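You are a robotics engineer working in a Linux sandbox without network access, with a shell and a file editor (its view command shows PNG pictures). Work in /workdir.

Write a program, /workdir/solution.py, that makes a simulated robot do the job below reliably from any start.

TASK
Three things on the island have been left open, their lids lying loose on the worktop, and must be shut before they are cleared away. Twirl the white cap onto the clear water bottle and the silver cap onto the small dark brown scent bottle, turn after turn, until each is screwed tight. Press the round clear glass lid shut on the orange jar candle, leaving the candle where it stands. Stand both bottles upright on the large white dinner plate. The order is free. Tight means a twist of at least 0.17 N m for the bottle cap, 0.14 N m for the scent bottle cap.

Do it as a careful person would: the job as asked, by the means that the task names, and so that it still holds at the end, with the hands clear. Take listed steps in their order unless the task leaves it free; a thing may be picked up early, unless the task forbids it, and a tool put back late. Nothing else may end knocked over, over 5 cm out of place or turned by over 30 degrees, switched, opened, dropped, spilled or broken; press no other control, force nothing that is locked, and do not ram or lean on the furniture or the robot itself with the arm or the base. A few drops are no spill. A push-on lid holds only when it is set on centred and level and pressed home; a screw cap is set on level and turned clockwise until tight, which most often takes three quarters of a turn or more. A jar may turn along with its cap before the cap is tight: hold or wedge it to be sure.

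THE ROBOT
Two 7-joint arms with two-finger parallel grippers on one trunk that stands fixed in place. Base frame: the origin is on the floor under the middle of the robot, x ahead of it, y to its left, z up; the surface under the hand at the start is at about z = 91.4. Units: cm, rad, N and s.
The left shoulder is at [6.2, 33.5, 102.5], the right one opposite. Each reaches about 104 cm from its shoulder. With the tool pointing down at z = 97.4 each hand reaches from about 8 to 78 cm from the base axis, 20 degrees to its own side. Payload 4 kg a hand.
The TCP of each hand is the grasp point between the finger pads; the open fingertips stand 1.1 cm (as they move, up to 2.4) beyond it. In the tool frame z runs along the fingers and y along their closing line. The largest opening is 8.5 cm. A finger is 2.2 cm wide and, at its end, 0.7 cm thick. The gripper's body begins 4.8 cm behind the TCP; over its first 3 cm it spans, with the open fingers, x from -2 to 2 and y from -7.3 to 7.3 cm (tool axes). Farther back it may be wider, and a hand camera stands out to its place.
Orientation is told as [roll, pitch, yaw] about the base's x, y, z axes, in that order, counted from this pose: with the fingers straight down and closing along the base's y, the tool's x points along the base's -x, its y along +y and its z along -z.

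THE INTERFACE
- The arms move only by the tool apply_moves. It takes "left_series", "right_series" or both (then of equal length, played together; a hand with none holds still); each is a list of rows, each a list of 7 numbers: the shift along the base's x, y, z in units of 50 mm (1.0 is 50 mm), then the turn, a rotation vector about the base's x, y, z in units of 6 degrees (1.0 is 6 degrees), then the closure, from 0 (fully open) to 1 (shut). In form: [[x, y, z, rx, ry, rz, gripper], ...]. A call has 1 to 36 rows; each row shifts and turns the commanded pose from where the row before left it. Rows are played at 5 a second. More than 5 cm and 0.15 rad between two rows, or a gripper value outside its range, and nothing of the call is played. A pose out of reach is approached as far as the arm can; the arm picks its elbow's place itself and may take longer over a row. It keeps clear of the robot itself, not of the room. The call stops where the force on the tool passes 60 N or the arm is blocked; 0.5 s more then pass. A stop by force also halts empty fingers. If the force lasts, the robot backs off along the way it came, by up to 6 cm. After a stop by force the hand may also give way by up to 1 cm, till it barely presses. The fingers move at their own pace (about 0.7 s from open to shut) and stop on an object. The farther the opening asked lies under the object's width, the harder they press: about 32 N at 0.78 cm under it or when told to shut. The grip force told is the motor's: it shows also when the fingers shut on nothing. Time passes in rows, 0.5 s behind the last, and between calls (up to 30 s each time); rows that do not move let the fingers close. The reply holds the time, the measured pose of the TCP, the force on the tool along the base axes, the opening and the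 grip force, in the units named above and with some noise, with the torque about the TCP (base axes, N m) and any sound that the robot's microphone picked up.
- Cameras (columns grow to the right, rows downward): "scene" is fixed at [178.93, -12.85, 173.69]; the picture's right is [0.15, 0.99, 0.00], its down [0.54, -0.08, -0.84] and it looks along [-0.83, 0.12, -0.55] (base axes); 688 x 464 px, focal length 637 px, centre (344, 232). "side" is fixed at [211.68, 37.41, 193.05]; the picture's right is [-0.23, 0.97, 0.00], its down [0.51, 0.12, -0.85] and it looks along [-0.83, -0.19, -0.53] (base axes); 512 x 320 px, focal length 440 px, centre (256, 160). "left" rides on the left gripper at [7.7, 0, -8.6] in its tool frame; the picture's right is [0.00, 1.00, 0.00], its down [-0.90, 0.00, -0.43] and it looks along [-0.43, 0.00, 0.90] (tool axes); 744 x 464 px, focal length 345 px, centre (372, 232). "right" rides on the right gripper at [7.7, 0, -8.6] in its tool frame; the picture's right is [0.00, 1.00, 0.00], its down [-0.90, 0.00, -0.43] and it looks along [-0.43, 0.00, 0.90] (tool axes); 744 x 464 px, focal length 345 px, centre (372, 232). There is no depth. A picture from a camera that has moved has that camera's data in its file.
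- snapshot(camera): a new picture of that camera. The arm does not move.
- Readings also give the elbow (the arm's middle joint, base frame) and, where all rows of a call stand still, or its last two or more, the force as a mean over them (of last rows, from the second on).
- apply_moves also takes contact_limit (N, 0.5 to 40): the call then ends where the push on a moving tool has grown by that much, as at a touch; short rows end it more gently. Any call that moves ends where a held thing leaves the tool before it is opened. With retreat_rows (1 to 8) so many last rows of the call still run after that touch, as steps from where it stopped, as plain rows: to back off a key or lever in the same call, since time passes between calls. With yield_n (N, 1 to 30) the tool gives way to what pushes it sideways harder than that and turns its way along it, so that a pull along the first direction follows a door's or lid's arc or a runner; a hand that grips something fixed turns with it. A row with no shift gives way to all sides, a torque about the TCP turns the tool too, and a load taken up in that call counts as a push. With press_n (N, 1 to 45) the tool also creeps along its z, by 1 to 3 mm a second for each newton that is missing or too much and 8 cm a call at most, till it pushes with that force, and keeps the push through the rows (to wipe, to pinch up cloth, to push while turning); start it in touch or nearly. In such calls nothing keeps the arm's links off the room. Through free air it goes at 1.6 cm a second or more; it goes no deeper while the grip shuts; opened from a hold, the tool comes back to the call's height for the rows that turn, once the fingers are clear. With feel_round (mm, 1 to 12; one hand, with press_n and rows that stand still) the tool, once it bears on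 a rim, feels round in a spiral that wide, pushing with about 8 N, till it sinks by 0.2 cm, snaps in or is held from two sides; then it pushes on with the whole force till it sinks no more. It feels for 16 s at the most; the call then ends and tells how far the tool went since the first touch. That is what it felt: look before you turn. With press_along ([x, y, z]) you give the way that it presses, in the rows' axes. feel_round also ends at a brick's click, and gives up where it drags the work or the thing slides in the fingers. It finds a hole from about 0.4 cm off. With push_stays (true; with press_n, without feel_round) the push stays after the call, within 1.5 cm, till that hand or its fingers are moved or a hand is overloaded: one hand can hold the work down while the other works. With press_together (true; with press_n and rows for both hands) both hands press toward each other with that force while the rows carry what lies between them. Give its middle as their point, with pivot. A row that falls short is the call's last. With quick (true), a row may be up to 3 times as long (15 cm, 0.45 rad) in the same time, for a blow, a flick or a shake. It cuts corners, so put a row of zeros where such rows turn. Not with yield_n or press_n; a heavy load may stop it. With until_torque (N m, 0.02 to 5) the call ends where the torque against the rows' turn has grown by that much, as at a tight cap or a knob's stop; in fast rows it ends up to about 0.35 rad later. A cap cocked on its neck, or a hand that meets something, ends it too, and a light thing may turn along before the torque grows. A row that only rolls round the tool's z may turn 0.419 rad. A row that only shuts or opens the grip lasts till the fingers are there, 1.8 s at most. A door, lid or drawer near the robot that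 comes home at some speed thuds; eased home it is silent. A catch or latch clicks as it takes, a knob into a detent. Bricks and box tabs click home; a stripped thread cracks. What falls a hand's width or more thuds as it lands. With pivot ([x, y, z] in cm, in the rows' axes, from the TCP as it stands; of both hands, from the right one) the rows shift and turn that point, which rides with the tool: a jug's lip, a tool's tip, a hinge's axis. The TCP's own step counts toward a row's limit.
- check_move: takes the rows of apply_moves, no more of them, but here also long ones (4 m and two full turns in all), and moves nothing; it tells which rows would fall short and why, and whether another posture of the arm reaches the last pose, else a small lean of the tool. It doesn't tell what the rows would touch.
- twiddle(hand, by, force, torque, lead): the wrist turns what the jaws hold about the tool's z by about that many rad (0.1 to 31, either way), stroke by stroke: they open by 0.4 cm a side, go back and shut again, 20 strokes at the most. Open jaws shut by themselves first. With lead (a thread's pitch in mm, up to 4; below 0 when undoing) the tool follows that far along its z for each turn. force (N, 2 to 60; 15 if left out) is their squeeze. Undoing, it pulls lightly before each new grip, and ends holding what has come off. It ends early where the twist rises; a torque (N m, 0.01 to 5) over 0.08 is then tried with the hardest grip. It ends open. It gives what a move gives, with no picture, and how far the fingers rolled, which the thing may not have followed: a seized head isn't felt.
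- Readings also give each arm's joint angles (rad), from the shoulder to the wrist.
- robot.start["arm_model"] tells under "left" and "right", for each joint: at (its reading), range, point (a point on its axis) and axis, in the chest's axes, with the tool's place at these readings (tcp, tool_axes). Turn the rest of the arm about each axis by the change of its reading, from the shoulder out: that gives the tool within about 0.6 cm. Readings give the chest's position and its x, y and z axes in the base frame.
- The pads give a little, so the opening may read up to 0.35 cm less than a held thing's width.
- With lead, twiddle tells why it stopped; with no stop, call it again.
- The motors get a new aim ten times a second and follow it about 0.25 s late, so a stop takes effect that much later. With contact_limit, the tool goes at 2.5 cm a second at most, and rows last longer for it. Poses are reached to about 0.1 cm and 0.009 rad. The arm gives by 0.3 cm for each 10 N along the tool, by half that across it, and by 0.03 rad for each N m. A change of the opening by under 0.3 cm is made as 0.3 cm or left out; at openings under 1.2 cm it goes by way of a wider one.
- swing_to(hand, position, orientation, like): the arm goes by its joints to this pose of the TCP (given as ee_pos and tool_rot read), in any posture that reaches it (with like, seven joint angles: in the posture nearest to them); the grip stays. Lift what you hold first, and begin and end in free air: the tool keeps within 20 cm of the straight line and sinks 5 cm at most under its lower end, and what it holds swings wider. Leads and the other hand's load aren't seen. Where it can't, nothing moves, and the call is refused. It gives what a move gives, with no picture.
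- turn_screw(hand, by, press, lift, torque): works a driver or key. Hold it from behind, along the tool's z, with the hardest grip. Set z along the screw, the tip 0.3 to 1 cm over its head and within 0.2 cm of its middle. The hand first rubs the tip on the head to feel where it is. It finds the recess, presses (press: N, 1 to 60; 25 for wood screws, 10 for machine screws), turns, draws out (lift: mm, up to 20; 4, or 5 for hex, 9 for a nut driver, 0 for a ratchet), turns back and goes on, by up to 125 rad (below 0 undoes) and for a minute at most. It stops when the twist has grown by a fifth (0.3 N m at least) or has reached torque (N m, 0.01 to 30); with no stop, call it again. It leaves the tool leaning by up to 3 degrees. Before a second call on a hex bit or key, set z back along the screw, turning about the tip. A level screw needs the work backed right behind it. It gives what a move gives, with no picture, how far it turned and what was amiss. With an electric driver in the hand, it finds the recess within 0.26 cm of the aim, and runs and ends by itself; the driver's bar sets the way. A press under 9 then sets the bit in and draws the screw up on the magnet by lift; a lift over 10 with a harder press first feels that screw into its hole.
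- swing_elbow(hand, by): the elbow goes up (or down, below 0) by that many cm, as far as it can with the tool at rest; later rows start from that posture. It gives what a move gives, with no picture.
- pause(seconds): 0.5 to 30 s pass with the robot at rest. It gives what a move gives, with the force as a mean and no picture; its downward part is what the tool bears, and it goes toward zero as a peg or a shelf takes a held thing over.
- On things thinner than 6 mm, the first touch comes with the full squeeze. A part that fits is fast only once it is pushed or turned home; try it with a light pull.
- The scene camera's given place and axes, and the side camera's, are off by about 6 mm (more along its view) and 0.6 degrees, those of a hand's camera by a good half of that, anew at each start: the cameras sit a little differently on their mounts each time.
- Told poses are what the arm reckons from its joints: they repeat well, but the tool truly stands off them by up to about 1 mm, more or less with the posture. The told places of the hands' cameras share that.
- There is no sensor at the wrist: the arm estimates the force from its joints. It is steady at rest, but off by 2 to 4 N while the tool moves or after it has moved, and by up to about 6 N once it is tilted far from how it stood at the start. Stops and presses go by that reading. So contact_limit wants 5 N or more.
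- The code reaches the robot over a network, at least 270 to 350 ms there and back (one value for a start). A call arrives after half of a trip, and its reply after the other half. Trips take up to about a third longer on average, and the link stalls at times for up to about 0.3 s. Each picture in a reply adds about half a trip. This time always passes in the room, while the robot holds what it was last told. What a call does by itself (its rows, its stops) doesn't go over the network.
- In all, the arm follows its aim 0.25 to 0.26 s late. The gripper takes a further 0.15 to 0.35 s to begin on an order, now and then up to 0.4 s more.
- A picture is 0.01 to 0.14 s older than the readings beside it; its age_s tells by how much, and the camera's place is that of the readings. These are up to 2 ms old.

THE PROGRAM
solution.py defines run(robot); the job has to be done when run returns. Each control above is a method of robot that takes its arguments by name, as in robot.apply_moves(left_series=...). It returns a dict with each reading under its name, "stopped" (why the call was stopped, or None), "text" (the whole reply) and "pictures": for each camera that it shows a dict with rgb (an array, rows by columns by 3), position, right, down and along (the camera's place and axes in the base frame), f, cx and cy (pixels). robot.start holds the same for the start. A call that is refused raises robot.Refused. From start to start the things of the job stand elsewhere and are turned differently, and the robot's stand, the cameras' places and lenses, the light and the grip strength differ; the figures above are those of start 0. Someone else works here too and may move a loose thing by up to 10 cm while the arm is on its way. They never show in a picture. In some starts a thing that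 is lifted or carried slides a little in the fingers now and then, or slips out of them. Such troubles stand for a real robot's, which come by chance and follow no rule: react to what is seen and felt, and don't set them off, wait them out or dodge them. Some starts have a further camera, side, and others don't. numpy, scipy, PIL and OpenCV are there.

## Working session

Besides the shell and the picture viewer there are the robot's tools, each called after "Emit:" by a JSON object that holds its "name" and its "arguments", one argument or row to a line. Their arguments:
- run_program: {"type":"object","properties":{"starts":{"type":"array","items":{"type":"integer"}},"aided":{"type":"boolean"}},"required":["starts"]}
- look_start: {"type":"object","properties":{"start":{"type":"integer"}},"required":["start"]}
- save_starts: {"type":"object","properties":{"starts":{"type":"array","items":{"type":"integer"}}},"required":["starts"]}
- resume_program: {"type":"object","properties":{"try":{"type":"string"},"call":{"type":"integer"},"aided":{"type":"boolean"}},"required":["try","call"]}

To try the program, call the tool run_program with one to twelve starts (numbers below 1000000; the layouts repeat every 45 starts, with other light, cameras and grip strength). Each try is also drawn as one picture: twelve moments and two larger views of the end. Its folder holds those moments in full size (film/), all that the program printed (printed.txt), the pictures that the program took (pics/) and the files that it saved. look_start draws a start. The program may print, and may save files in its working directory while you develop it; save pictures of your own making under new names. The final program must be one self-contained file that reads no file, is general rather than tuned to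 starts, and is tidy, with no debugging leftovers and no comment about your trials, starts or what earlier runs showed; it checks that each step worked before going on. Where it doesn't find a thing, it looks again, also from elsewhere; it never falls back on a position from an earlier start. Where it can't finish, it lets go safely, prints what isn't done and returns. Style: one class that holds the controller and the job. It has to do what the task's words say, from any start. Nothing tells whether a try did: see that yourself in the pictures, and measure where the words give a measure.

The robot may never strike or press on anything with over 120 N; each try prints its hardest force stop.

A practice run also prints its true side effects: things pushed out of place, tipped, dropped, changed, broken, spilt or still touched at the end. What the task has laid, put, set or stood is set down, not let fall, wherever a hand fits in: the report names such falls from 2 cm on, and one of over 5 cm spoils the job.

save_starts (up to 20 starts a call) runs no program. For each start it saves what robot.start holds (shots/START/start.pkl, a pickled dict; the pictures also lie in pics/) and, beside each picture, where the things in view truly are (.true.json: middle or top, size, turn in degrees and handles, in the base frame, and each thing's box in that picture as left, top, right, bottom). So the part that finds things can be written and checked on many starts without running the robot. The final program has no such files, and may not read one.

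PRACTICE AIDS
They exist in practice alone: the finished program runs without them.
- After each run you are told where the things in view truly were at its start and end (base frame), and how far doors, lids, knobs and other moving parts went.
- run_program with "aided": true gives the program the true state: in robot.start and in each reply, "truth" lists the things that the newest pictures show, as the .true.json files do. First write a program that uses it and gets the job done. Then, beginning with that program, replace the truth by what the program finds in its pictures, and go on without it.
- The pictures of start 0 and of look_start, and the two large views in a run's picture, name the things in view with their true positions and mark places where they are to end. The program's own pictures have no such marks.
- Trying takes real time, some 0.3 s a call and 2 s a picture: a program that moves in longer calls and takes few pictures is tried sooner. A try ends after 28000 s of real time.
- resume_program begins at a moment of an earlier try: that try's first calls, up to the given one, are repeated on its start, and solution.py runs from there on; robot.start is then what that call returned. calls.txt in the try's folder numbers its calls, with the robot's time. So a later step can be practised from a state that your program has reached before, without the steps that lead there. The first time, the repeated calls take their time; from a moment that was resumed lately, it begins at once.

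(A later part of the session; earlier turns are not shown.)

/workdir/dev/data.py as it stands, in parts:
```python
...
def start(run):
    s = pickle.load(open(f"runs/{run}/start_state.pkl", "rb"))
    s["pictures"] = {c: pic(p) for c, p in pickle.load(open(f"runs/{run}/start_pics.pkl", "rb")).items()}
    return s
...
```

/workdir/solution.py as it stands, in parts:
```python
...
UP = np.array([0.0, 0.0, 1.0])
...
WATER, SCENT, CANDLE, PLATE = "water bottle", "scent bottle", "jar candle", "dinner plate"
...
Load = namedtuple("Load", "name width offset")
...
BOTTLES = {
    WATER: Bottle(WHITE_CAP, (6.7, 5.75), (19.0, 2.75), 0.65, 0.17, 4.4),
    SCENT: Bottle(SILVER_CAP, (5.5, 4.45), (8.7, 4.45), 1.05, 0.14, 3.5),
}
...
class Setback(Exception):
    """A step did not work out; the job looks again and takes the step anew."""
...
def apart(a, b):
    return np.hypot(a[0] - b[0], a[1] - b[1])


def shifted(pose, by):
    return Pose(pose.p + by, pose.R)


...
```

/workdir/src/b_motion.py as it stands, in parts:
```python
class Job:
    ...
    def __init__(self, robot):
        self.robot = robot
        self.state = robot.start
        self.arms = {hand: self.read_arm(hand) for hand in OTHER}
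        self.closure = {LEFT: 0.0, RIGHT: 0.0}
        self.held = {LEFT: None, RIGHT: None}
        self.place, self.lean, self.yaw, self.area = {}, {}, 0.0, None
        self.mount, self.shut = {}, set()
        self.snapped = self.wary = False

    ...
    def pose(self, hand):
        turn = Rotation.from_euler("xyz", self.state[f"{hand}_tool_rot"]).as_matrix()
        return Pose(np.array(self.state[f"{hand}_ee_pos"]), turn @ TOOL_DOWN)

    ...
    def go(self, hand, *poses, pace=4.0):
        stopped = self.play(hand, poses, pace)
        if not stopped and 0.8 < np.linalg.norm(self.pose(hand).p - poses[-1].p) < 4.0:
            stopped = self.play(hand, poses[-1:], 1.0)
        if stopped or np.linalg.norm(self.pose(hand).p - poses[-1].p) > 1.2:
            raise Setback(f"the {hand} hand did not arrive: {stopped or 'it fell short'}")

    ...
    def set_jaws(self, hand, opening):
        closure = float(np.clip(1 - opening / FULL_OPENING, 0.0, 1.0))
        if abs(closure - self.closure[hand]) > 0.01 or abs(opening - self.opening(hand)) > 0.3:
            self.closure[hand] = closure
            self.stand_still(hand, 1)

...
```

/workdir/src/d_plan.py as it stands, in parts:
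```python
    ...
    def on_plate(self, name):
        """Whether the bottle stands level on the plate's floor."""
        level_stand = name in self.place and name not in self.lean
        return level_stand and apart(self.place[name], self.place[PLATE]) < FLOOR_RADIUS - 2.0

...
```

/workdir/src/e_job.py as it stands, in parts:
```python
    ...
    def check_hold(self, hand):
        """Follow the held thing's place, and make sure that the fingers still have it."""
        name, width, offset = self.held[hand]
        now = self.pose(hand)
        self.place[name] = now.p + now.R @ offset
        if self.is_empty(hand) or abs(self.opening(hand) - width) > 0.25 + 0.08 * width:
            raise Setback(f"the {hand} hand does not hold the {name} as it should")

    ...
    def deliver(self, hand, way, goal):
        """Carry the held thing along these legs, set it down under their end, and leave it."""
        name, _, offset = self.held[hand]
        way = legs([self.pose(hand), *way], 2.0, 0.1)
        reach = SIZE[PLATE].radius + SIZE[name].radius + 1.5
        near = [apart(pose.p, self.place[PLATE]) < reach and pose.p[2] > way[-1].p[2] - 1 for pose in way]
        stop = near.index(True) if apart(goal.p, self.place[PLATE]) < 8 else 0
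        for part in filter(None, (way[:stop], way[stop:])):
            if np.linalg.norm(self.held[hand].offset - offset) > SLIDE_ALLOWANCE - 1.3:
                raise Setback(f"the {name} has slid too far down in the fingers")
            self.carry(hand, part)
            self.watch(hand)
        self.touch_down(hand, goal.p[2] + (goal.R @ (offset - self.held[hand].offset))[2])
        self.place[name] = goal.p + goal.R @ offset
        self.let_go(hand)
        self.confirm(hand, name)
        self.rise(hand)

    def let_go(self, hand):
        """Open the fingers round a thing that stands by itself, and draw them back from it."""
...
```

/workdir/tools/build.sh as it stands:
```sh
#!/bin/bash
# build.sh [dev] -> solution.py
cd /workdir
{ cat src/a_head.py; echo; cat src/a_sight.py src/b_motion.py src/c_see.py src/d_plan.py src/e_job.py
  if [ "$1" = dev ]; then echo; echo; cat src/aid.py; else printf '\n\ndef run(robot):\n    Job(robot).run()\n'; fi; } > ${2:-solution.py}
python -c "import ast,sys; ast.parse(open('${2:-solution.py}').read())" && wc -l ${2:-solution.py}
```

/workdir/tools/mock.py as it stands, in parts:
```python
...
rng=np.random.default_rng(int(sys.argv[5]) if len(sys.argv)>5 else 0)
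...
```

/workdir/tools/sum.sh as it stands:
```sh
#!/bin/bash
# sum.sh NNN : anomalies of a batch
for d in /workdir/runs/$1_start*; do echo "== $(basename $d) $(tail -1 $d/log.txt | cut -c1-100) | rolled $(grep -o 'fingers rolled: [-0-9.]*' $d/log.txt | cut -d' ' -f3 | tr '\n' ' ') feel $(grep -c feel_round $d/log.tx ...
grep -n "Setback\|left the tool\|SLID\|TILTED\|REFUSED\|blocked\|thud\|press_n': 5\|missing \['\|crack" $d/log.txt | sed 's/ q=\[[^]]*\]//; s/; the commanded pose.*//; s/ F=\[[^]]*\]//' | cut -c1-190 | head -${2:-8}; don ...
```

```bash
cd /workdir; python - <<'E'
def sub(f,a,b):
    s=open(f).read(); assert s.count(a)==1,(f,a,s.count(a)); open(f,'w').write(s.replace(a,b))
sub('src/b_motion.py','self.mount, self.shut = {}, set()','self.mount, self.shut, self.stood = {}, set(), set()')
sub('src/d_plan.py','''        """Whether the bottle stands level on the plate's floor."""
        level_stand = name in self.place and name not in self.lean
''','''        """Whether the bottle was set down, and stands level on the plate's floor."""
        level_stand = name in self.stood and name not in self.lean
''')
sub('src/e_job.py','''        now = self.pose(hand)
        self.held[hand] = Load(name, width, (self.place[name] - now.p) @ now.R * [1, 0, 1])
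''','''        now = self.pose(hand)
        self.held[hand] = Load(name, width, (self.place[name] - now.p) @ now.R * [1, 0, 1])
        self.stood.discard(name)
''')
sub('src/e_job.py','''        self.place[name] = goal.p + goal.R @ offset
        self.let_go(hand)
''','''        self.place[name] = goal.p + goal.R @ offset
        self.stood.add(name)
        self.let_go(hand)
''')
E
cat > dev/faults2.py <<'E'


class Faulty(Logged):
    """Drops each bottle once over the plate."""
    dropped = ()

    def touch_down(self, hand, height):
        load = self.held[hand]
        if load and load.name in BOTTLES and load.name not in self.dropped and apart(self.pose(hand).p, self.place[PLATE]) < 8:
            self.dropped += (load.name,)
            self.go(hand, shifted(self.pose(hand), -3 * UP + self.rng.uniform(-1, 1, 3) * [1.0, 1.0, 0] * (len(self.dropped) == 1)))
            self.set_jaws(hand, min(load.width + 1.3, 8.5))
            raise Setback("FAULT: dropped the " + load.name)
        super().touch_down(hand, height)


def run(robot):
    pickle.dump({c: dict(p, rgb=cv2.imencode(".png", p["rgb"])[1]) for c, p in robot.start["pictures"].items()}, open("start_pics.pkl", "wb"))
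    pickle.dump({k: v for k, v in robot.start.items() if k != "pictures"}, open("start_state.pkl", "wb"))
    j = Faulty(robot)
    j.rng = np.random.default_rng(int(robot.start["pictures"]["scene"]["rgb"].sum()))
    j.run()
E
tools/build.sh dev; cat dev/faults2.py >> solution.py
```

```text
1474 solution.py
```

Emit:
{"name": "run_program", "arguments": {
  "starts": [149,150,151,154,156,160],
  "aided": true
}}

```text
start 149: the program ran to its end; ended at 537 s after 225 calls; force stops 0; side effects: none; picture: runs/031_start149/film.png
truly, at the start (base frame, cm): room scent bottle middle [43.6, 1.6, 97.6], turned 153.0 degrees; jar candle middle [95.2, -16.7, 97.1], turned -47.0 degrees; dinner plate middle [85.1, 9.4, 92.6], turned 21.0 degrees; water bottle middle [48.2, -15.5, 100.5], turned 106.0 degrees; scent bottle cap middle [44.3, 10.0, 92.2], turned -90.0 degrees; bottle cap middle [44.3, -30.0, 92.0], turned -90.0 degrees
truly, at the end (base frame, cm): room scent bottle middle [82.1, 11.1, 98.2], turned 52.0 degrees; jar candle middle [95.2, -16.7, 97.1], turned -47.0 degrees; dinner plate middle [85.1, 9.4, 92.6], turned 21.0 degrees; water bottle middle [88.8, 7.3, 101.2], turned 128.0 degrees; bottle cap middle [88.8, 7.3, 110.0], turned 39.0 degrees; scent bottle cap middle [82.1, 11.1, 103.9], turned -61.0 degrees; candle lid middle [95.2, -16.7, 102.8], turned -81.0 degrees
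truly, parts that move: spray button slides from 0 (shut) to 3 (open) mm: -0 at the start, -0 to -0 on the way, -0 at the end
Setback: FAULT: dropped the water bottle.
Setback: FAULT: dropped the scent bottle.
The job is done.

start 150: the program ran to its end; ended at 539 s after 225 calls; force stops 0; side effects: none; picture: runs/031_start150/film.png
truly, at the start (base frame, cm): room scent bottle middle [79.2, -2.2, 97.6], turned 60.0 degrees; jar candle middle [71.9, -14.4, 97.1], turned -18.0 degrees; dinner plate middle [76.7, 22.9, 92.6], turned -53.0 degrees; water bottle middle [49.8, -26.1, 100.5], turned 93.0 degrees; scent bottle cap middle [47.0, 4.5, 92.2], turned -90.0 degrees; bottle cap middle [47.0, -35.5, 92.0], turned -90.0 degrees
truly, at the end (base frame, cm): room scent bottle middle [73.0, 22.6, 98.2], turned 170.0 degrees; jar candle middle [71.9, -14.4, 97.1], turned -18.0 degrees; dinner plate middle [76.7, 22.9, 92.6], turned -53.0 degrees; water bottle middle [80.7, 21.0, 101.2], turned 126.0 degrees; candle lid middle [71.9, -14.4, 102.8], turned -78.0 degrees; bottle cap middle [80.7, 21.0, 110.0], turned 106.0 degrees; scent bottle cap middle [73.0, 22.6, 103.9], turned -30.0 degrees
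truly, parts that move: spray button slides from 0 (shut) to 3 (open) mm: -0 at the start, -0 to -0 on the way, -0 at the end; spray head slides from 0 (shut) to 70 (open) mm: -0 at the start, -0 to -0 on the way, -0 at the end
Setback: FAULT: dropped the water bottle.
Setback: FAULT: dropped the scent bottle.
The job is done.

start 151: the program ran to its end; ended at 443 s after 161 calls; force stops 0; side effects: none; picture: runs/031_start151/film.png
truly, at the start (base frame, cm): room scent bottle middle [37.8, 3.8, 97.6], turned 169.0 degrees; jar candle middle [66.3, -7.1, 97.1], turned -117.0 degrees; dinner plate middle [55.6, 27.0, 92.6], turned 10.0 degrees; water bottle middle [49.4, -34.0, 100.5], turned -77.0 degrees; bottle cap middle [27.4, -25.0, 92.0], turned -90.0 degrees; scent bottle cap middle [27.4, 15.0, 92.2], turned -90.0 degrees
truly, at the end (base frame, cm): room scent bottle middle [52.6, 25.6, 98.2], turned -130.0 degrees; jar candle middle [66.3, -7.1, 97.1], turned -117.0 degrees; dinner plate middle [55.6, 27.0, 92.6], turned 10.0 degrees; water bottle middle [60.2, 26.4, 101.2], turned -32.0 degrees; candle lid middle [75.0, -25.0, 92.5], turned -90.0 degrees; bottle cap middle [60.2, 26.4, 110.0], turned 22.0 degrees
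truly, parts that move: spray button slides from 0 (shut) to 3 (open) mm: -0 at the start, -0 to -0 on the way, -0 at the end; spray head slides from 0 (shut) to 70 (open) mm: -0 at the start, -0 to -0 on the way, -0 at the end; left base unit door turns from 0 (shut) to 108 (open) degrees: 0 at the start, 0 to 0 on the way, 0 at the end
Setback: FAULT: dropped the water bottle.
Setback: FAULT: dropped the scent bottle.
Setback: no hand can bring the scent bottle to the plate.
Setback: no hand can bring the scent bottle to the plate.
Setback: no hand can bring the scent bottle to the plate.
Not done: the jar candle is not shut; the scent bottle is not on the plate.

start 154: the program ran to its end; ended at 816 s after 342 calls; force stops 0; side effects: none; picture: runs/031_start154/film.png
truly, at the start (base frame, cm): room scent bottle middle [48.7, -13.9, 97.6], turned -52.0 degrees; jar candle middle [89.6, -22.9, 97.1], turned -82.0 degrees; dinner plate middle [97.9, 22.6, 92.6], turned 127.0 degrees; water bottle middle [69.8, -8.5, 100.5], turned -100.0 degrees; scent bottle cap middle [58.5, 10.0, 92.2], turned -90.0 degrees; bottle cap middle [58.5, -30.0, 92.0], turned -90.0 degrees
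truly, at the end (base frame, cm): room scent bottle middle [94.4, 22.2, 98.2], turned -6.0 degrees; jar candle middle [89.7, -23.0, 97.1], turned -84.0 degrees; dinner plate middle [97.9, 22.6, 92.6], turned 128.0 degrees; water bottle middle [102.3, 20.9, 101.2], turned -83.0 degrees; candle lid middle [89.7, -23.0, 102.7], turned -90.0 degrees; paper towel middle [93.8, -45.6, 107.1], its own corners [[100.0, -45.9, 93.9], [86.5, -43.7, 93.3], [95.5, -54.1, 116.3], [99.8, -45.8, 121.4]], 20% lying open; paper towel roll middle [97.9, -49.6, 107.6], turned -90.0 degrees
truly, parts that move: spray button slides from 0 (shut) to 3 (open) mm: -0 at the start, -0 to -0 on the way, -0 at the end; spray head slides from 0 (shut) to 70 (open) mm: -0 at the start, -0 to -0 on the way, -0 at the end
Setback: FAULT: dropped the water bottle.
Setback: the scent bottle has slid too far down in the fingers.
Setback: FAULT: dropped the scent bottle.
Setback: the right hand did not arrive: stopped in row 7 (right hand): the held thing left the tool; the commanded pose is now the
The job is done.

start 156: the program ran to its end; ended at 671 s after 278 calls; force stops 0; side effects: none; picture: runs/031_start156/film.png
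truly, at the start (base frame, cm): room scent bottle middle [80.2, -4.1, 97.6], turned -53.0 degrees; jar candle middle [89.4, -21.9, 97.1], turned 118.0 degrees; dinner plate middle [92.9, 25.3, 92.6], turned 124.0 degrees; water bottle middle [61.9, 6.4, 100.5], turned -85.0 degrees; scent bottle cap middle [53.6, 15.0, 92.2], turned -90.0 degrees; bottle cap middle [53.6, -25.0, 92.0], turned -90.0 degrees
truly, at the end (base frame, cm): room scent bottle middle [89.2, 24.7, 98.2], turned -13.0 degrees; jar candle middle [89.4, -21.9, 97.1], turned 118.0 degrees; dinner plate middle [92.9, 25.3, 92.6], turned 124.0 degrees; water bottle middle [97.3, 24.0, 101.2], turned -60.0 degrees; candle lid middle [89.4, -21.9, 102.7], turned -89.0 degrees
truly, parts that move: spray button slides from 0 (shut) to 3 (open) mm: -0 at the start, -0 to -0 on the way, -0 at the end; spray head slides from 0 (shut) to 70 (open) mm: -0 at the start, -0 to -0 on the way, -0 at the end
Setback: FAULT: dropped the water bottle.
Setback: FAULT: dropped the scent bottle.
Setback: the right hand did not arrive: stopped in row 8 (right hand): the held thing left the tool; the commanded pose is now the
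The job is done.

start 160: the program ran to its end; ended at 619 s after 253 calls; force stops 0; side effects: none; picture: runs/031_start160/film.png
truly, at the start (base frame, cm): room scent bottle middle [33.6, 1.6, 97.6], turned 135.0 degrees; jar candle middle [39.1, -16.6, 97.1], turned 103.0 degrees; dinner plate middle [68.9, 10.4, 92.6], turned -4.0 degrees; water bottle middle [52.2, -28.2, 100.5], turned 175.0 degrees; scent bottle cap middle [32.6, 10.0, 92.2], turned -90.0 degrees; bottle cap middle [32.6, -30.0, 92.0], turned -90.0 degrees
truly, at the end (base frame, cm): room scent bottle middle [65.6, 10.6, 98.2], turned 160.0 degrees; jar candle middle [39.1, -16.6, 97.1], turned 103.0 degrees; dinner plate middle [68.9, 10.4, 92.6], turned -4.0 degrees; water bottle middle [72.9, 8.0, 101.2], turned -124.0 degrees; bottle cap middle [72.9, 8.0, 110.0], turned 58.0 degrees; scent bottle cap middle [65.6, 10.6, 103.9], turned -14.0 degrees; candle lid middle [39.1, -16.6, 102.8], turned -20.0 degrees
truly, parts that move: spray button slides from 0 (shut) to 3 (open) mm: -0 at the start, -0 to -0 on the way, -0 at the end; spray head slides from 0 (shut) to 70 (open) mm: -0 at the start, -0 to -0 on the way, -0 at the end; left base unit door turns from 0 (shut) to 108 (open) degrees: 0 at the start, 0 to 0 on the way, 0 at the end
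Setback: FAULT: dropped the water bottle.
Setback: FAULT: dropped the scent bottle.
Setback: the right hand did not arrive: stopped in row 7 (right hand): the held thing left the tool; the commanded pose is now the
The job is done.
```

```bash
cd /workdir; tools/sum.sh 031 12; sed 's/ q=\[[^]]*\]//' runs/031_start151/log.txt | grep "found\|Setback" | tail -12| cut -c1-170;  for s in 154 156 160; do sed 's/ q=\[[^]]*\]//' runs/031_start$s/log.txt | grep -B8 "left the tool" | cut -c1-150 | head -9; done
```

```text
== 031_start149 The job is done. | rolled 4.363 4.451  feel 0 surveys 4
50:Setback: FAULT: dropped the water bottle.
130:Setback: FAULT: dropped the scent bottle.
== 031_start150 The job is done. | rolled 4.363 4.712  feel 0 surveys 4
46:Setback: FAULT: dropped the water bottle.
128:Setback: FAULT: dropped the scent bottle.
== 031_start151 Not done: the jar candle is not shut; the scent bottle is not on the plate. | rolled 4.538 4.608  feel 0 surveys 5
57:Setback: FAULT: dropped the water bottle.
125:Setback: FAULT: dropped the scent bottle.
142:Setback: no hand can bring the scent bottle to the plate.
156:Setback: no hand can bring the scent bottle to the plate.
170:Setback: no hand can bring the scent bottle to the plate.
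== 031_start154 The job is done. | rolled 4.817 4.712  feel 0 surveys 7
74:Setback: FAULT: dropped the water bottle.
159:   SLID scent bottle 4.32
160:   SLID scent bottle 4.32
162:Setback: the scent bottle has slid too far down in the fingers.
196:Setback: FAULT: dropped the scent bottle.
244:  #255 t=626 set_lid_on/carry r  p=[64.9, -30.13, 98.49] w=0.00 gf=28 stopped in row 7 (right hand): the held thing left the tool
245:Setback: the right hand did not arrive: stopped in row 7 (right hand): the held thing left the tool
311:   missing ['dinner plate'] 8s
== 031_start156 The job is done. | rolled 4.538 4.538  feel 0 surveys 5
60:Setback: FAULT: dropped the water bottle.
151:Setback: FAULT: dropped the scent bottle.
199:  #213 t=527 set_lid_on/carry r  p=[70.24, -25.56, 98.63] w=0.00 gf=35 stopped in row 8 (right hand): the held thing left the tool
200:Setback: the right hand did not arrive: stopped in row 8 (right hand): the held thing left the tool
== 031_start160 The job is done. | rolled 4.538 4.608  feel 0 surveys 5
48:Setback: FAULT: dropped the water bottle.
128:Setback: FAULT: dropped the scent bottle.
178:  #187 t=471 set_lid_on/carry r  p=[70.07, -30.05, 98.34] w=0.00 gf=33 stopped in row 7 (right hand): the held thing left the tool
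179:Setback: the right hand did not arrive: stopped in row 7 (right hand): the held thing left the tool
   found dinner plate [55.8, 26.8, 91.4] s=0.76 err=[0.25, -0.25, 0.0]
   found jar candle [66.2, -6.8, 91.4] s=1.20 err=[-0.05, 0.3, 0.0]
   found scent bottle [52.6, 25.8, 92.0] s=1.12 err=[-0.05, 0.2, 0.0] yaw err 7
   found water bottle [60.2, 26.6, 92.0] s=0.97 err=[-0.05, 0.25, 0.0]
   found glass lid [75.2, -25.0, 91.4] s=1.02 err=[0.15, 0.05, 0.0]
Setback: no hand can bring the scent bottle to the plate.
   found dinner plate [55.9, 26.8, 91.4] s=0.76 err=[0.3, -0.2, 0.0]
   found jar candle [66.4, -7.0, 91.4] s=1.18 err=[0.05, 0.05, 0.0]
   found scent bottle [52.6, 25.8, 92.0] s=1.19 err=[-0.0, 0.2, 0.0] yaw err 7
   found water bottle [60.4, 26.4, 92.0] s=1.00 err=[0.2, -0.05, 0.0]
   found glass lid [75.1, -24.9, 91.4] s=1.04 err=[0.1, 0.1, 0.0]
Setback: no hand can bring the scent bottle to the plate.
  #245 t=609 scoop_lid/fly r  p=[60.86, -30.56, 124.47] w=8.51 gf=0 F=[1.3, -0.1, -0.1]  (6s)
  #246 t=611 scoop_lid/set_jaws r  p=[60.85, -30.55, 124.48] w=3.18 gf=0 F=[1.2, 0.0, 0.0]  (3s)
  #249 t=615 set_lid_on/scoop_lid r  p=[60.67, -30.55, 97.94] w=3.18 gf=0 F=[-0.8, -1.4, 1.4]  (4s)
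   saw glass lid [69.8, -30.0, 91.4] s=1.14 err=[-0.2, 0.0, 0.0]
  #251 t=617 set_lid_on/scoop_lid r  p=[62.3, -30.36, 94.99] w=3.18 gf=0 F=[-0.6, 0.2, 0.6]  (3s)
  #252 t=618 scoop_lid/settle r  p=[62.22, -30.34, 94.8] w=3.18 gf=0 F=[-0.4, 0.2, 1.0]  (2s)
  #253 t=622 set_lid_on/scoop_lid r  p=[65.3, -30.21, 95.87] w=3.26 gf=0 F=[0.7, 0.0, 0.9]  (8s)
  #254 t=623 scoop_lid/set_jaws r  p=[65.29, -30.22, 95.84] w=1.04 gf=38 F=[0.9, -0.1, 1.2]  (3s)
  #255 t=626 set_lid_on/carry r  p=[64.9, -30.13, 98.49] w=0.00 gf=28 F=[0.1, 0.1, 0.4] stopped in row 7 (right hand): the held thing left the tool; t
  #203 t=510 scoop_lid/fly r  p=[66.12, -25.87, 124.44] w=8.46 gf=0 F=[1.5, -0.6, 0.8]  (4s)
  #204 t=512 scoop_lid/set_jaws r  p=[66.11, -25.83, 124.42] w=3.24 gf=0 F=[1.8, -1.0, 1.5]  (2s)
  #207 t=516 set_lid_on/scoop_lid r  p=[66.01, -25.91, 98.05] w=3.24 gf=0 F=[1.5, -0.7, 3.0]  (3s)
   saw glass lid [75.1, -24.8, 91.4] s=0.97 err=[0.1, 0.2, 0.0]
  #209 t=518 set_lid_on/scoop_lid r  p=[67.53, -25.66, 94.99] w=3.24 gf=0 F=[-0.1, -0.1, 3.3]  (2s)
  #210 t=519 scoop_lid/settle r  p=[67.54, -25.68, 94.75] w=3.24 gf=0 F=[0.6, 0.7, 3.2]  (1s)
  #211 t=524 set_lid_on/scoop_lid r  p=[70.7, -25.4, 95.81] w=3.24 gf=1 F=[1.8, -0.4, 0.8]  (4s)
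  #212 t=525 scoop_lid/set_jaws r  p=[70.69, -25.37, 95.77] w=1.09 gf=44 F=[1.6, -0.4, 1.5]  (2s)
  #213 t=527 set_lid_on/carry r  p=[70.24, -25.56, 98.63] w=0.00 gf=35 F=[0.4, 0.6, 1.1] stopped in row 8 (right hand): the held thing left the tool; 
  #177 t=455 fly/swing r  p=[66.02, -30.32, 124.42] w=8.53 gf=0 F=[1.6, 0.6, -3.7]  (1s)
  #178 t=457 scoop_lid/set_jaws r  p=[66.0, -30.3, 124.42] w=3.20 gf=0 F=[1.5, 0.6, -4.1]  (2s)
  #181 t=460 set_lid_on/scoop_lid r  p=[65.91, -30.25, 97.98] w=3.20 gf=0 F=[1.8, -0.3, 0.9]  (3s)
   saw glass lid [75.0, -29.9, 91.4] s=1.04 err=[-0.05, 0.1, 0.0]
  #183 t=462 set_lid_on/scoop_lid r  p=[67.35, -30.32, 94.97] w=3.20 gf=0 F=[1.8, 0.4, -2.9]  (2s)
  #184 t=463 scoop_lid/settle r  p=[67.36, -30.18, 94.8] w=3.20 gf=0 F=[2.0, 0.2, -2.5]  (1s)
  #185 t=467 set_lid_on/scoop_lid r  p=[70.48, -30.16, 95.88] w=3.20 gf=0 F=[1.9, 0.6, -2.7]  (5s)
  #186 t=469 scoop_lid/set_jaws r  p=[70.47, -30.14, 95.85] w=1.09 gf=41 F=[2.0, 0.6, -2.2]  (3s)
  #187 t=471 set_lid_on/carry r  p=[70.07, -30.05, 98.34] w=0.00 gf=33 F=[2.5, -0.9, -3.2] stopped in row 7 (right hand): the held thing left the tool
```

```bash
cd /workdir && wc -l src/*.py && cat tools/build.sh && cat src/e_job.py
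```

```text
  144 src/a_head.py
  111 src/a_sight.py
   95 src/aid.py
  284 src/b_motion.py
  222 src/c_see.py
  260 src/d_plan.py
  355 src/e_job.py
 1471 total
#!/bin/bash
# build.sh [dev] -> solution.py
cd /workdir
{ cat src/a_head.py; echo; cat src/a_sight.py src/b_motion.py src/c_see.py src/d_plan.py src/e_job.py
  if [ "$1" = dev ]; then echo; echo; cat src/aid.py; else printf '\n\ndef run(robot):\n    Job(robot).run()\n'; fi; } > ${2:-solution.py}
python -c "import ast,sys; ast.parse(open('${2:-solution.py}').read())" && wc -l ${2:-solution.py}

    # ---------------------------------------------------------------- taking and setting down

    def is_empty(self, hand):
        """Whether the fingers press on nothing, or only on each other."""
        return self.state[f"{hand}_finger_force"] < 2.5 or self.opening(hand) < 0.2

    def check_hold(self, hand):
        """Follow the held thing's place, and make sure that the fingers still have it."""
        name, width, offset = self.held[hand]
        now = self.pose(hand)
        self.place[name] = now.p + now.R @ offset
        if self.is_empty(hand) or abs(self.opening(hand) - width) > 0.25 + 0.08 * width:
            raise Setback(f"the {hand} hand does not hold the {name} as it should")

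    def shut_on(self, hand, name, width):
        """Shut the jaws on a thing, which draws it onto their middle plane; a thin wall gets a light squeeze."""
        thin_wall = name == WATER and width > SIZE[WATER].radius
        for under in (0.05, 0.36, 0.67, 1.0) if thin_wall else (1.0,):
            self.set_jaws(hand, width - under)
            if self.state[f"{hand}_finger_force"] > LIGHT_SQUEEZE:
                break
        now = self.pose(hand)
        self.held[hand] = Load(name, width, (self.place[name] - now.p) @ now.R * [1, 0, 1])
        self.stood.discard(name)
        self.check_hold(hand)

    def take(self, name, grip):
        """Come to a thing, looking on the way, and shut the jaws on it."""
        hand, (above, ready, planned) = grip.hand, grip.way
        self.fly(hand, above)
        self.set_jaws(hand, self.gape(name, grip.width))
        self.watch(hand)
        self.go(hand, ready)
        foot = self.confirm(hand, name)
        turn = wrap(self.yaw - grip.heading, np.pi / 2) if name == SCENT else 0.0
        pose = self.grip_pose(name, foot, spin(turn * UP) @ planned.R)
        self.go(hand, shifted(pose, ready.p - planned.p), shifted(pose, 0.1 * UP), pace=1.5)
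        self.settle(hand, pose, 0.12)
        self.shut_on(hand, name, grip.width)

    def present_grip(self, hand):
        now = self.pose(hand)
        return Grip(hand, [now], self.angles(hand), heading_of(np.cross(UP, now.R[:, 1])), self.held[hand].width)

    def carry(self, hand, way, pace=2.2):
        before = self.pose(hand)
        try:
            self.go(hand, *way, pace=pace)
        finally:
            if self.held[hand].name == SCENT:
                self.yaw += turn_between(before.R, self.pose(hand).R)[2]
        self.check_hold(hand)

    def touch_down(self, hand, height):
        """Go down to a touch that is expected at this height; one that comes higher up must come twice."""
        for _ in range(4):
            before = self.pose(hand).p[2]
            if not self.lower(hand, before - height + 2.0, 0.35):
                raise Setback(f"the {hand} hand felt nothing under it")
            if self.pose(hand).p[2] < height + 0.4 or self.pose(hand).p[2] > before - 0.4:
                break

    def deliver(self, hand, way, goal):
        """Carry the held thing along these legs, set it down under their end, and leave it."""
        name, _, offset = self.held[hand]
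        way = legs([self.pose(hand), *way], 2.0, 0.1)
        reach = SIZE[PLATE].radius + SIZE[name].radius + 1.5
        near = [apart(pose.p, self.place[PLATE]) < reach and pose.p[2] > way[-1].p[2] - 1 for pose in way]
        stop = near.index(True) if apart(goal.p, self.place[PLATE]) < 8 else 0
        for part in filter(None, (way[:stop], way[stop:])):
            if np.linalg.norm(self.held[hand].offset - offset) > SLIDE_ALLOWANCE - 1.3:
                raise Setback(f"the {name} has slid too far down in the fingers")
            self.carry(hand, part)
            self.watch(hand)
        self.touch_down(hand, goal.p[2] + (goal.R @ (offset - self.held[hand].offset))[2])
        self.place[name] = goal.p + goal.R @ offset
        self.stood.add(name)
        self.let_go(hand)
        self.confirm(hand, name)
        self.rise(hand)

    def let_go(self, hand):
        """Open the fingers round a thing that stands by itself, and draw them back from it."""
        name, width, _ = self.held[hand]
        self.set_jaws(hand, self.gape(name, max(width, self.opening(hand))))
        self.held[hand] = None
        self.lean.pop(name, None)
        now = self.pose(hand)
        found = self.plan_approach(hand, name, now, width, 0.0)
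        self.go(hand, found[0][1] if found else shifted(now, -4 * now.R[:, 2]), pace=1.2)

    def move(self, name, grip, way, goal):
        self.park(OTHER[grip.hand])
        self.take(name, grip)
        self.deliver(grip.hand, way, goal)

    # ---------------------------------------------------------------- the bottles

    def try_neck(self, hand, on, seat):
        """Lower the held cap gently through this pose, and tell whether it has sunk over the neck."""
        now, over = self.pose(hand), shifted(on, 0.5 * UP)
        self.carry(hand, [shifted(now, (over.p - now.p) * UP), over], 1.0)
        self.settle(hand, over, 0.1)
        touched = self.lower(hand, 0.5 + seat + 0.9)
        self.check_hold(hand)
        return touched and on.p[2] - self.pose(hand).p[2] > seat - 0.3

    def set_cap_on(self, hand, name):
        """Seat the held cap on the held bottle, trying ever farther round where the neck seems to be."""
        cap, seat = BOTTLES[name].cap, BOTTLES[name].seat
        now, view = self.pose(hand), self.look(hand)
        self.check_hold(OTHER[hand])
        self.follow_slide(hand, [view])
        seen = self.refine(name, [view], Match(0.0, self.place[name], self.yaw), known=True).foot
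        neck = np.array([*(2 * seen + self.place[name])[:2] / 3, WORKTOP + SIZE[name].height])
        on = Pose(neck - now.R @ self.held[hand].offset, now.R)
        self.carry(hand, [shifted(on, 1.5 * UP)], 1.0)
        if not any(self.try_neck(hand, shifted(on, miss), seat) for miss in spiral(0.48, 48)):
            return False
        self.place[cap][2] = neck[2] - seat
        self.renew_grip(hand)
        return True

    def renew_grip(self, hand):
        """Take a seated cap anew if it has crept up or down in the fingers."""
        (cap, width, _), now = self.held[hand], self.pose(hand)
        creep = self.grip_pose(cap, self.place[cap], now.R).p[2] - now.p[2]
        if abs(creep) > 0.3:
            self.set_jaws(hand, width + 0.8)
            self.go(hand, shifted(now, creep * UP), pace=0.3)
            self.shut_on(hand, cap, width)

    def twirl(self, hand, name):
        """Turn the cap until it is tight; one that binds early or never is taken off again."""
        bottle, rolled = BOTTLES[name], 0.0
        for _ in range(2):
            reply = self.call("twiddle", hand=hand, by=12.0, torque=bottle.tight + TWIST_MARGIN, lead=THREAD_LEAD_MM)
            rolled += abs(reply["fingers rolled"])
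            tight = "torque asked" in (reply["stopped"] or "")
            if tight:
                break
        if tight and rolled > LEAST_TWIRL:
            self.closure[hand] = 1 - self.opening(hand) / FULL_OPENING
            return True
        self.call("twiddle", hand=hand, by=-14.0, lead=-THREAD_LEAD_MM)
        self.set_jaws(hand, self.held[hand].width - 1.0)
        return False

    def cap_bottle(self, name, hold, fetch):
        """Hold the bottle where it stands, cap it with the other hand, and take it on to the plate if possible."""
        holder, capper, cap = hold.hand, OTHER[hold.hand], BOTTLES[name].cap
        self.park(capper)
        self.take(name, hold)
        grip, way = self.plan_fetch(capper, name, self.body(holder, self.angles(holder), hold.width)) or fetch
        self.take(cap, grip)
        self.carry(capper, way)
        for _ in range(3):
            if self.set_cap_on(capper, name) and self.twirl(capper, name):
                break
            self.go(capper, shifted(self.pose(capper), 2.5 * UP), pace=1.0)
            self.unwind(capper)
            self.carry(capper, way[-1:], 1.0)
        else:
            raise Setback(f"the {cap} does not screw on")
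        self.held[capper] = None
        self.shut.add(name)
        del self.place[cap]
        self.go(capper, shifted(self.pose(capper), 4 * UP), pace=1.5)
        self.park(capper)
        self.check_hold(holder)
        plan = self.plan_plating(name, [self.present_grip(holder)])
        if plan:
            self.deliver(holder, *plan[1:])
        else:
            self.let_go(holder)
            self.rise(holder)

    def shut_a_bottle(self, names):
        """Cap one of these bottles, or first make that possible by moving the bottle or its cap."""
        for name in names:
            plan = self.plan_capping(name)
            if plan:
                return self.cap_bottle(name, *plan)
            plan = self.plan_shift(name, lambda: self.plan_capping(name))
            if plan:
                return self.move(name, *plan)
        for name in names:
            cap = BOTTLES[name].cap
            plan = self.plan_move(cap, [(foot, None) for foot in self.free_spots(cap, 10.0)[1:7]])
            if plan:
                return self.move(cap, *plan)
        raise Setback(f"the hands find no way to cap the {names[0]}")

    def plate_bottle(self, name):
        """Take a shut bottle to the plate, or first to where it stands level and can be taken there."""
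        plan = None if name in self.lean else self.plan_plating(name)
        plan = plan or self.plan_shift(name, lambda: self.plan_plating(name))
        if not plan:
            raise Setback(f"no hand can bring the {name} to the plate")
        self.move(name, *plan)

    # ---------------------------------------------------------------- the candle

    def first_able(self, name, planner, task):
        """The hand nearest to a thing for which the planner finds a plan, and that plan."""
        for hand in self.nearest_first(name):
            plan = planner(hand)
            if plan:
                self.park(OTHER[hand])
                return hand, plan
        raise Setback(f"no hand can {task}")

    def scoop_lid(self, hand, heading, roll):
        """Slide one finger under the lid's rim and pinch the rim; tell the legs that did it."""
        ready = self.scoop_legs(self.inspect(hand, LID), heading, roll)[0]
        self.fly(hand, self.aloft(hand, ready))
        self.set_jaws(hand, SCOOP_OPENING)
        self.watch(hand)
        self.go(hand, ready)
        _, before, under, tipped = scoop = self.scoop_legs(self.confirm(hand, LID), heading, roll)
        self.go(hand, shifted(before, 0.2 * UP), pace=1.0)
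        self.settle(hand, before, 0.1)
        self.go(hand, under, tipped, pace=0.4)
        self.set_jaws(hand, 0.0)
        level_grip = self.lid_pose(np.zeros(3), heading, roll)
        self.held[hand] = Load(LID, RIM_THICKNESS, -level_grip.p @ level_grip.R)
        return scoop

    def lay_lid_back(self, hand, way, scoop):
        """Undo the carrying and the scooping."""
        if not self.is_empty(hand):
            passed = 1 + int(np.argmin([np.linalg.norm(pose.p - self.pose(hand).p) for pose in way]))
            self.play(hand, way[:passed][::-1], 1.2)
            self.set_jaws(hand, SCOOP_OPENING)
            self.play(hand, scoop[-2::-1], 0.4)
        self.held[hand] = None

    def set_lid_on(self):
        """Lay the lid loosely in the jar's mouth."""
        hand, (heading, roll, way) = self.first_able(LID, self.plan_lid, "bring the lid to the candle")
        self.inspect(hand, CANDLE)
        scoop = self.scoop_lid(hand, heading, roll)
        try:
            self.check_hold(hand)
            self.carry(hand, way[:1], 0.7)
            self.carry(hand, way[1:])
            self.watch(hand)
            mouth = self.confirm(hand, CANDLE) + SIZE[CANDLE].height * UP
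            R = way[-1].R
            self.settle(hand, Pose(mouth + 0.7 * UP - R @ self.held[hand].offset, R), 0.08)
        except Setback:
            self.lay_lid_back(hand, legs([scoop[-1], scoop[-1], *way], 2.0, 0.1), scoop)
            raise
        self.lower(hand, 1.8)
        self.held[hand], self.snapped = None, False
        self.place[LID] = mouth - PLUG_HEIGHT * UP
        self.closure[hand] = 1 - 1.7 / FULL_OPENING
        eased = shifted(self.pose(hand), 0.3 * UP)
        self.go(hand, eased)
        self.go(hand, shifted(eased, -3.0 * R[:, 2]), pace=0.3)
        self.go(hand, shifted(eased, 6 * UP - 3.0 * R[:, 2]))

    def press_lid(self):
        """Press on the lid's middle until it snaps home; a lid that lies askew is first slid to the jar's middle."""
        hand, (above, ready, touch) = self.first_able(CANDLE, self.plan_press, "reach the lid on the candle")
        planned = self.place[LID]
        self.fly(hand, above)
        self.set_jaws(hand, FULL_OPENING)
        self.watch(hand)
        self.go(hand, ready)
        touch = shifted(touch, self.confirm(hand, LID) - planned)
        self.set_jaws(hand, 0.0)
        self.go(hand, shifted(touch, 2.0 * UP), pace=1.5)
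        self.touch_down(hand, touch.p[2])
        askew = (self.place[CANDLE] - self.place[LID]) * [1, 1, 0]
        if not self.snapped and np.linalg.norm(askew) > 0.6:
            self.play(hand, [shifted(self.pose(hand), askew)], 0.15, press_n=5, press_along=[0, 0, -1])
        for force in (14, 20, 26):
            self.stand_still(hand, 6, press_n=force, press_along=[0, 0, -1])
            if self.snapped:
                self.shut.add(CANDLE)
                del self.place[LID]
                break
        self.go(hand, ready, pace=1.5)
        if CANDLE not in self.shut:
            raise Setback("the lid did not snap home")

    # ---------------------------------------------------------------- the job

    def put_down(self, hand):
        """Stand the held thing on the nearest free place, or else on what is under it."""
        name, _, offset = self.held[hand]
        now, other = self.pose(hand), OTHER[hand]
        self.place[name] = now.p + now.R @ offset
        height = self.place[name][2] - WORKTOP
        if height > 0.4 and not self.is_empty(hand):
            beside = self.body(other, self.angles(other), self.opening(other)) - [0, 0, 0, 1.5]
            for foot in self.free_spots(name, 3.0):
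                plan = self.plan_move(name, [(foot, None)], [self.present_grip(hand)], beside=beside)
                if plan:
                    self.play(hand, plan[1], 2.2)
                    break
            self.touch_down(hand, now.p[2] - height)
        self.let_go(hand)

    def clear_hands(self):
        """Set down what the hands hold, and raise them; the upper hand goes first."""
        for hand in sorted(OTHER, key=lambda hand: -self.pose(hand).p[2]):
            if self.held[hand]:
                self.put_down(hand)
            elif self.pose(hand).p[2] < FLIGHT_Z - 8:
                self.play(hand, [shifted(self.pose(hand), -3 * self.pose(hand).R[:, 2])], 1.5)
            self.rise(hand)
            if self.pose(OTHER[hand]).p[2] < FLIGHT_Z - 8:
                self.park(hand)

    def left_to_do(self):
        return ([f"the {name} is not shut" for name in (WATER, SCENT, CANDLE) if name not in self.shut]
                + [f"the {name} is not on the plate" for name in BOTTLES if not self.on_plate(name)])

    def next_step(self):
        """Do one step of what is left."""
        waiting = [name for name in BOTTLES if name in self.shut and not self.on_plate(name)]
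        opened = [name for name in BOTTLES if name not in self.shut]
        if waiting:
            self.plate_bottle(waiting[0])
        elif opened:
            self.shut_a_bottle(opened)
        elif self.place[LID][2] < WORKTOP + 5:
            self.set_lid_on()
        else:
            self.press_lid()

    def run(self):
        """Look, work, and look again, until a look shows the job done or the setbacks are too many."""
        setbacks = []
        for _ in range(10):
            try:
                self.clear_hands()
                self.survey()
                if not self.left_to_do():
                    return print("The job is done.")
                for _ in range(12):
                    if self.left_to_do():
                        self.next_step()
            except Setback as setback:
                print(f"Setback: {setback}.")
                setbacks.append(str(setback))
                if setbacks[-3:] == [str(setback)] * 3:
                    break
        for _ in range(2):
            with suppress(Setback):
                self.clear_hands()
        return print("Not done: " + ("; ".join(self.left_to_do()) or "the last look, to check the work") + ".")
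```

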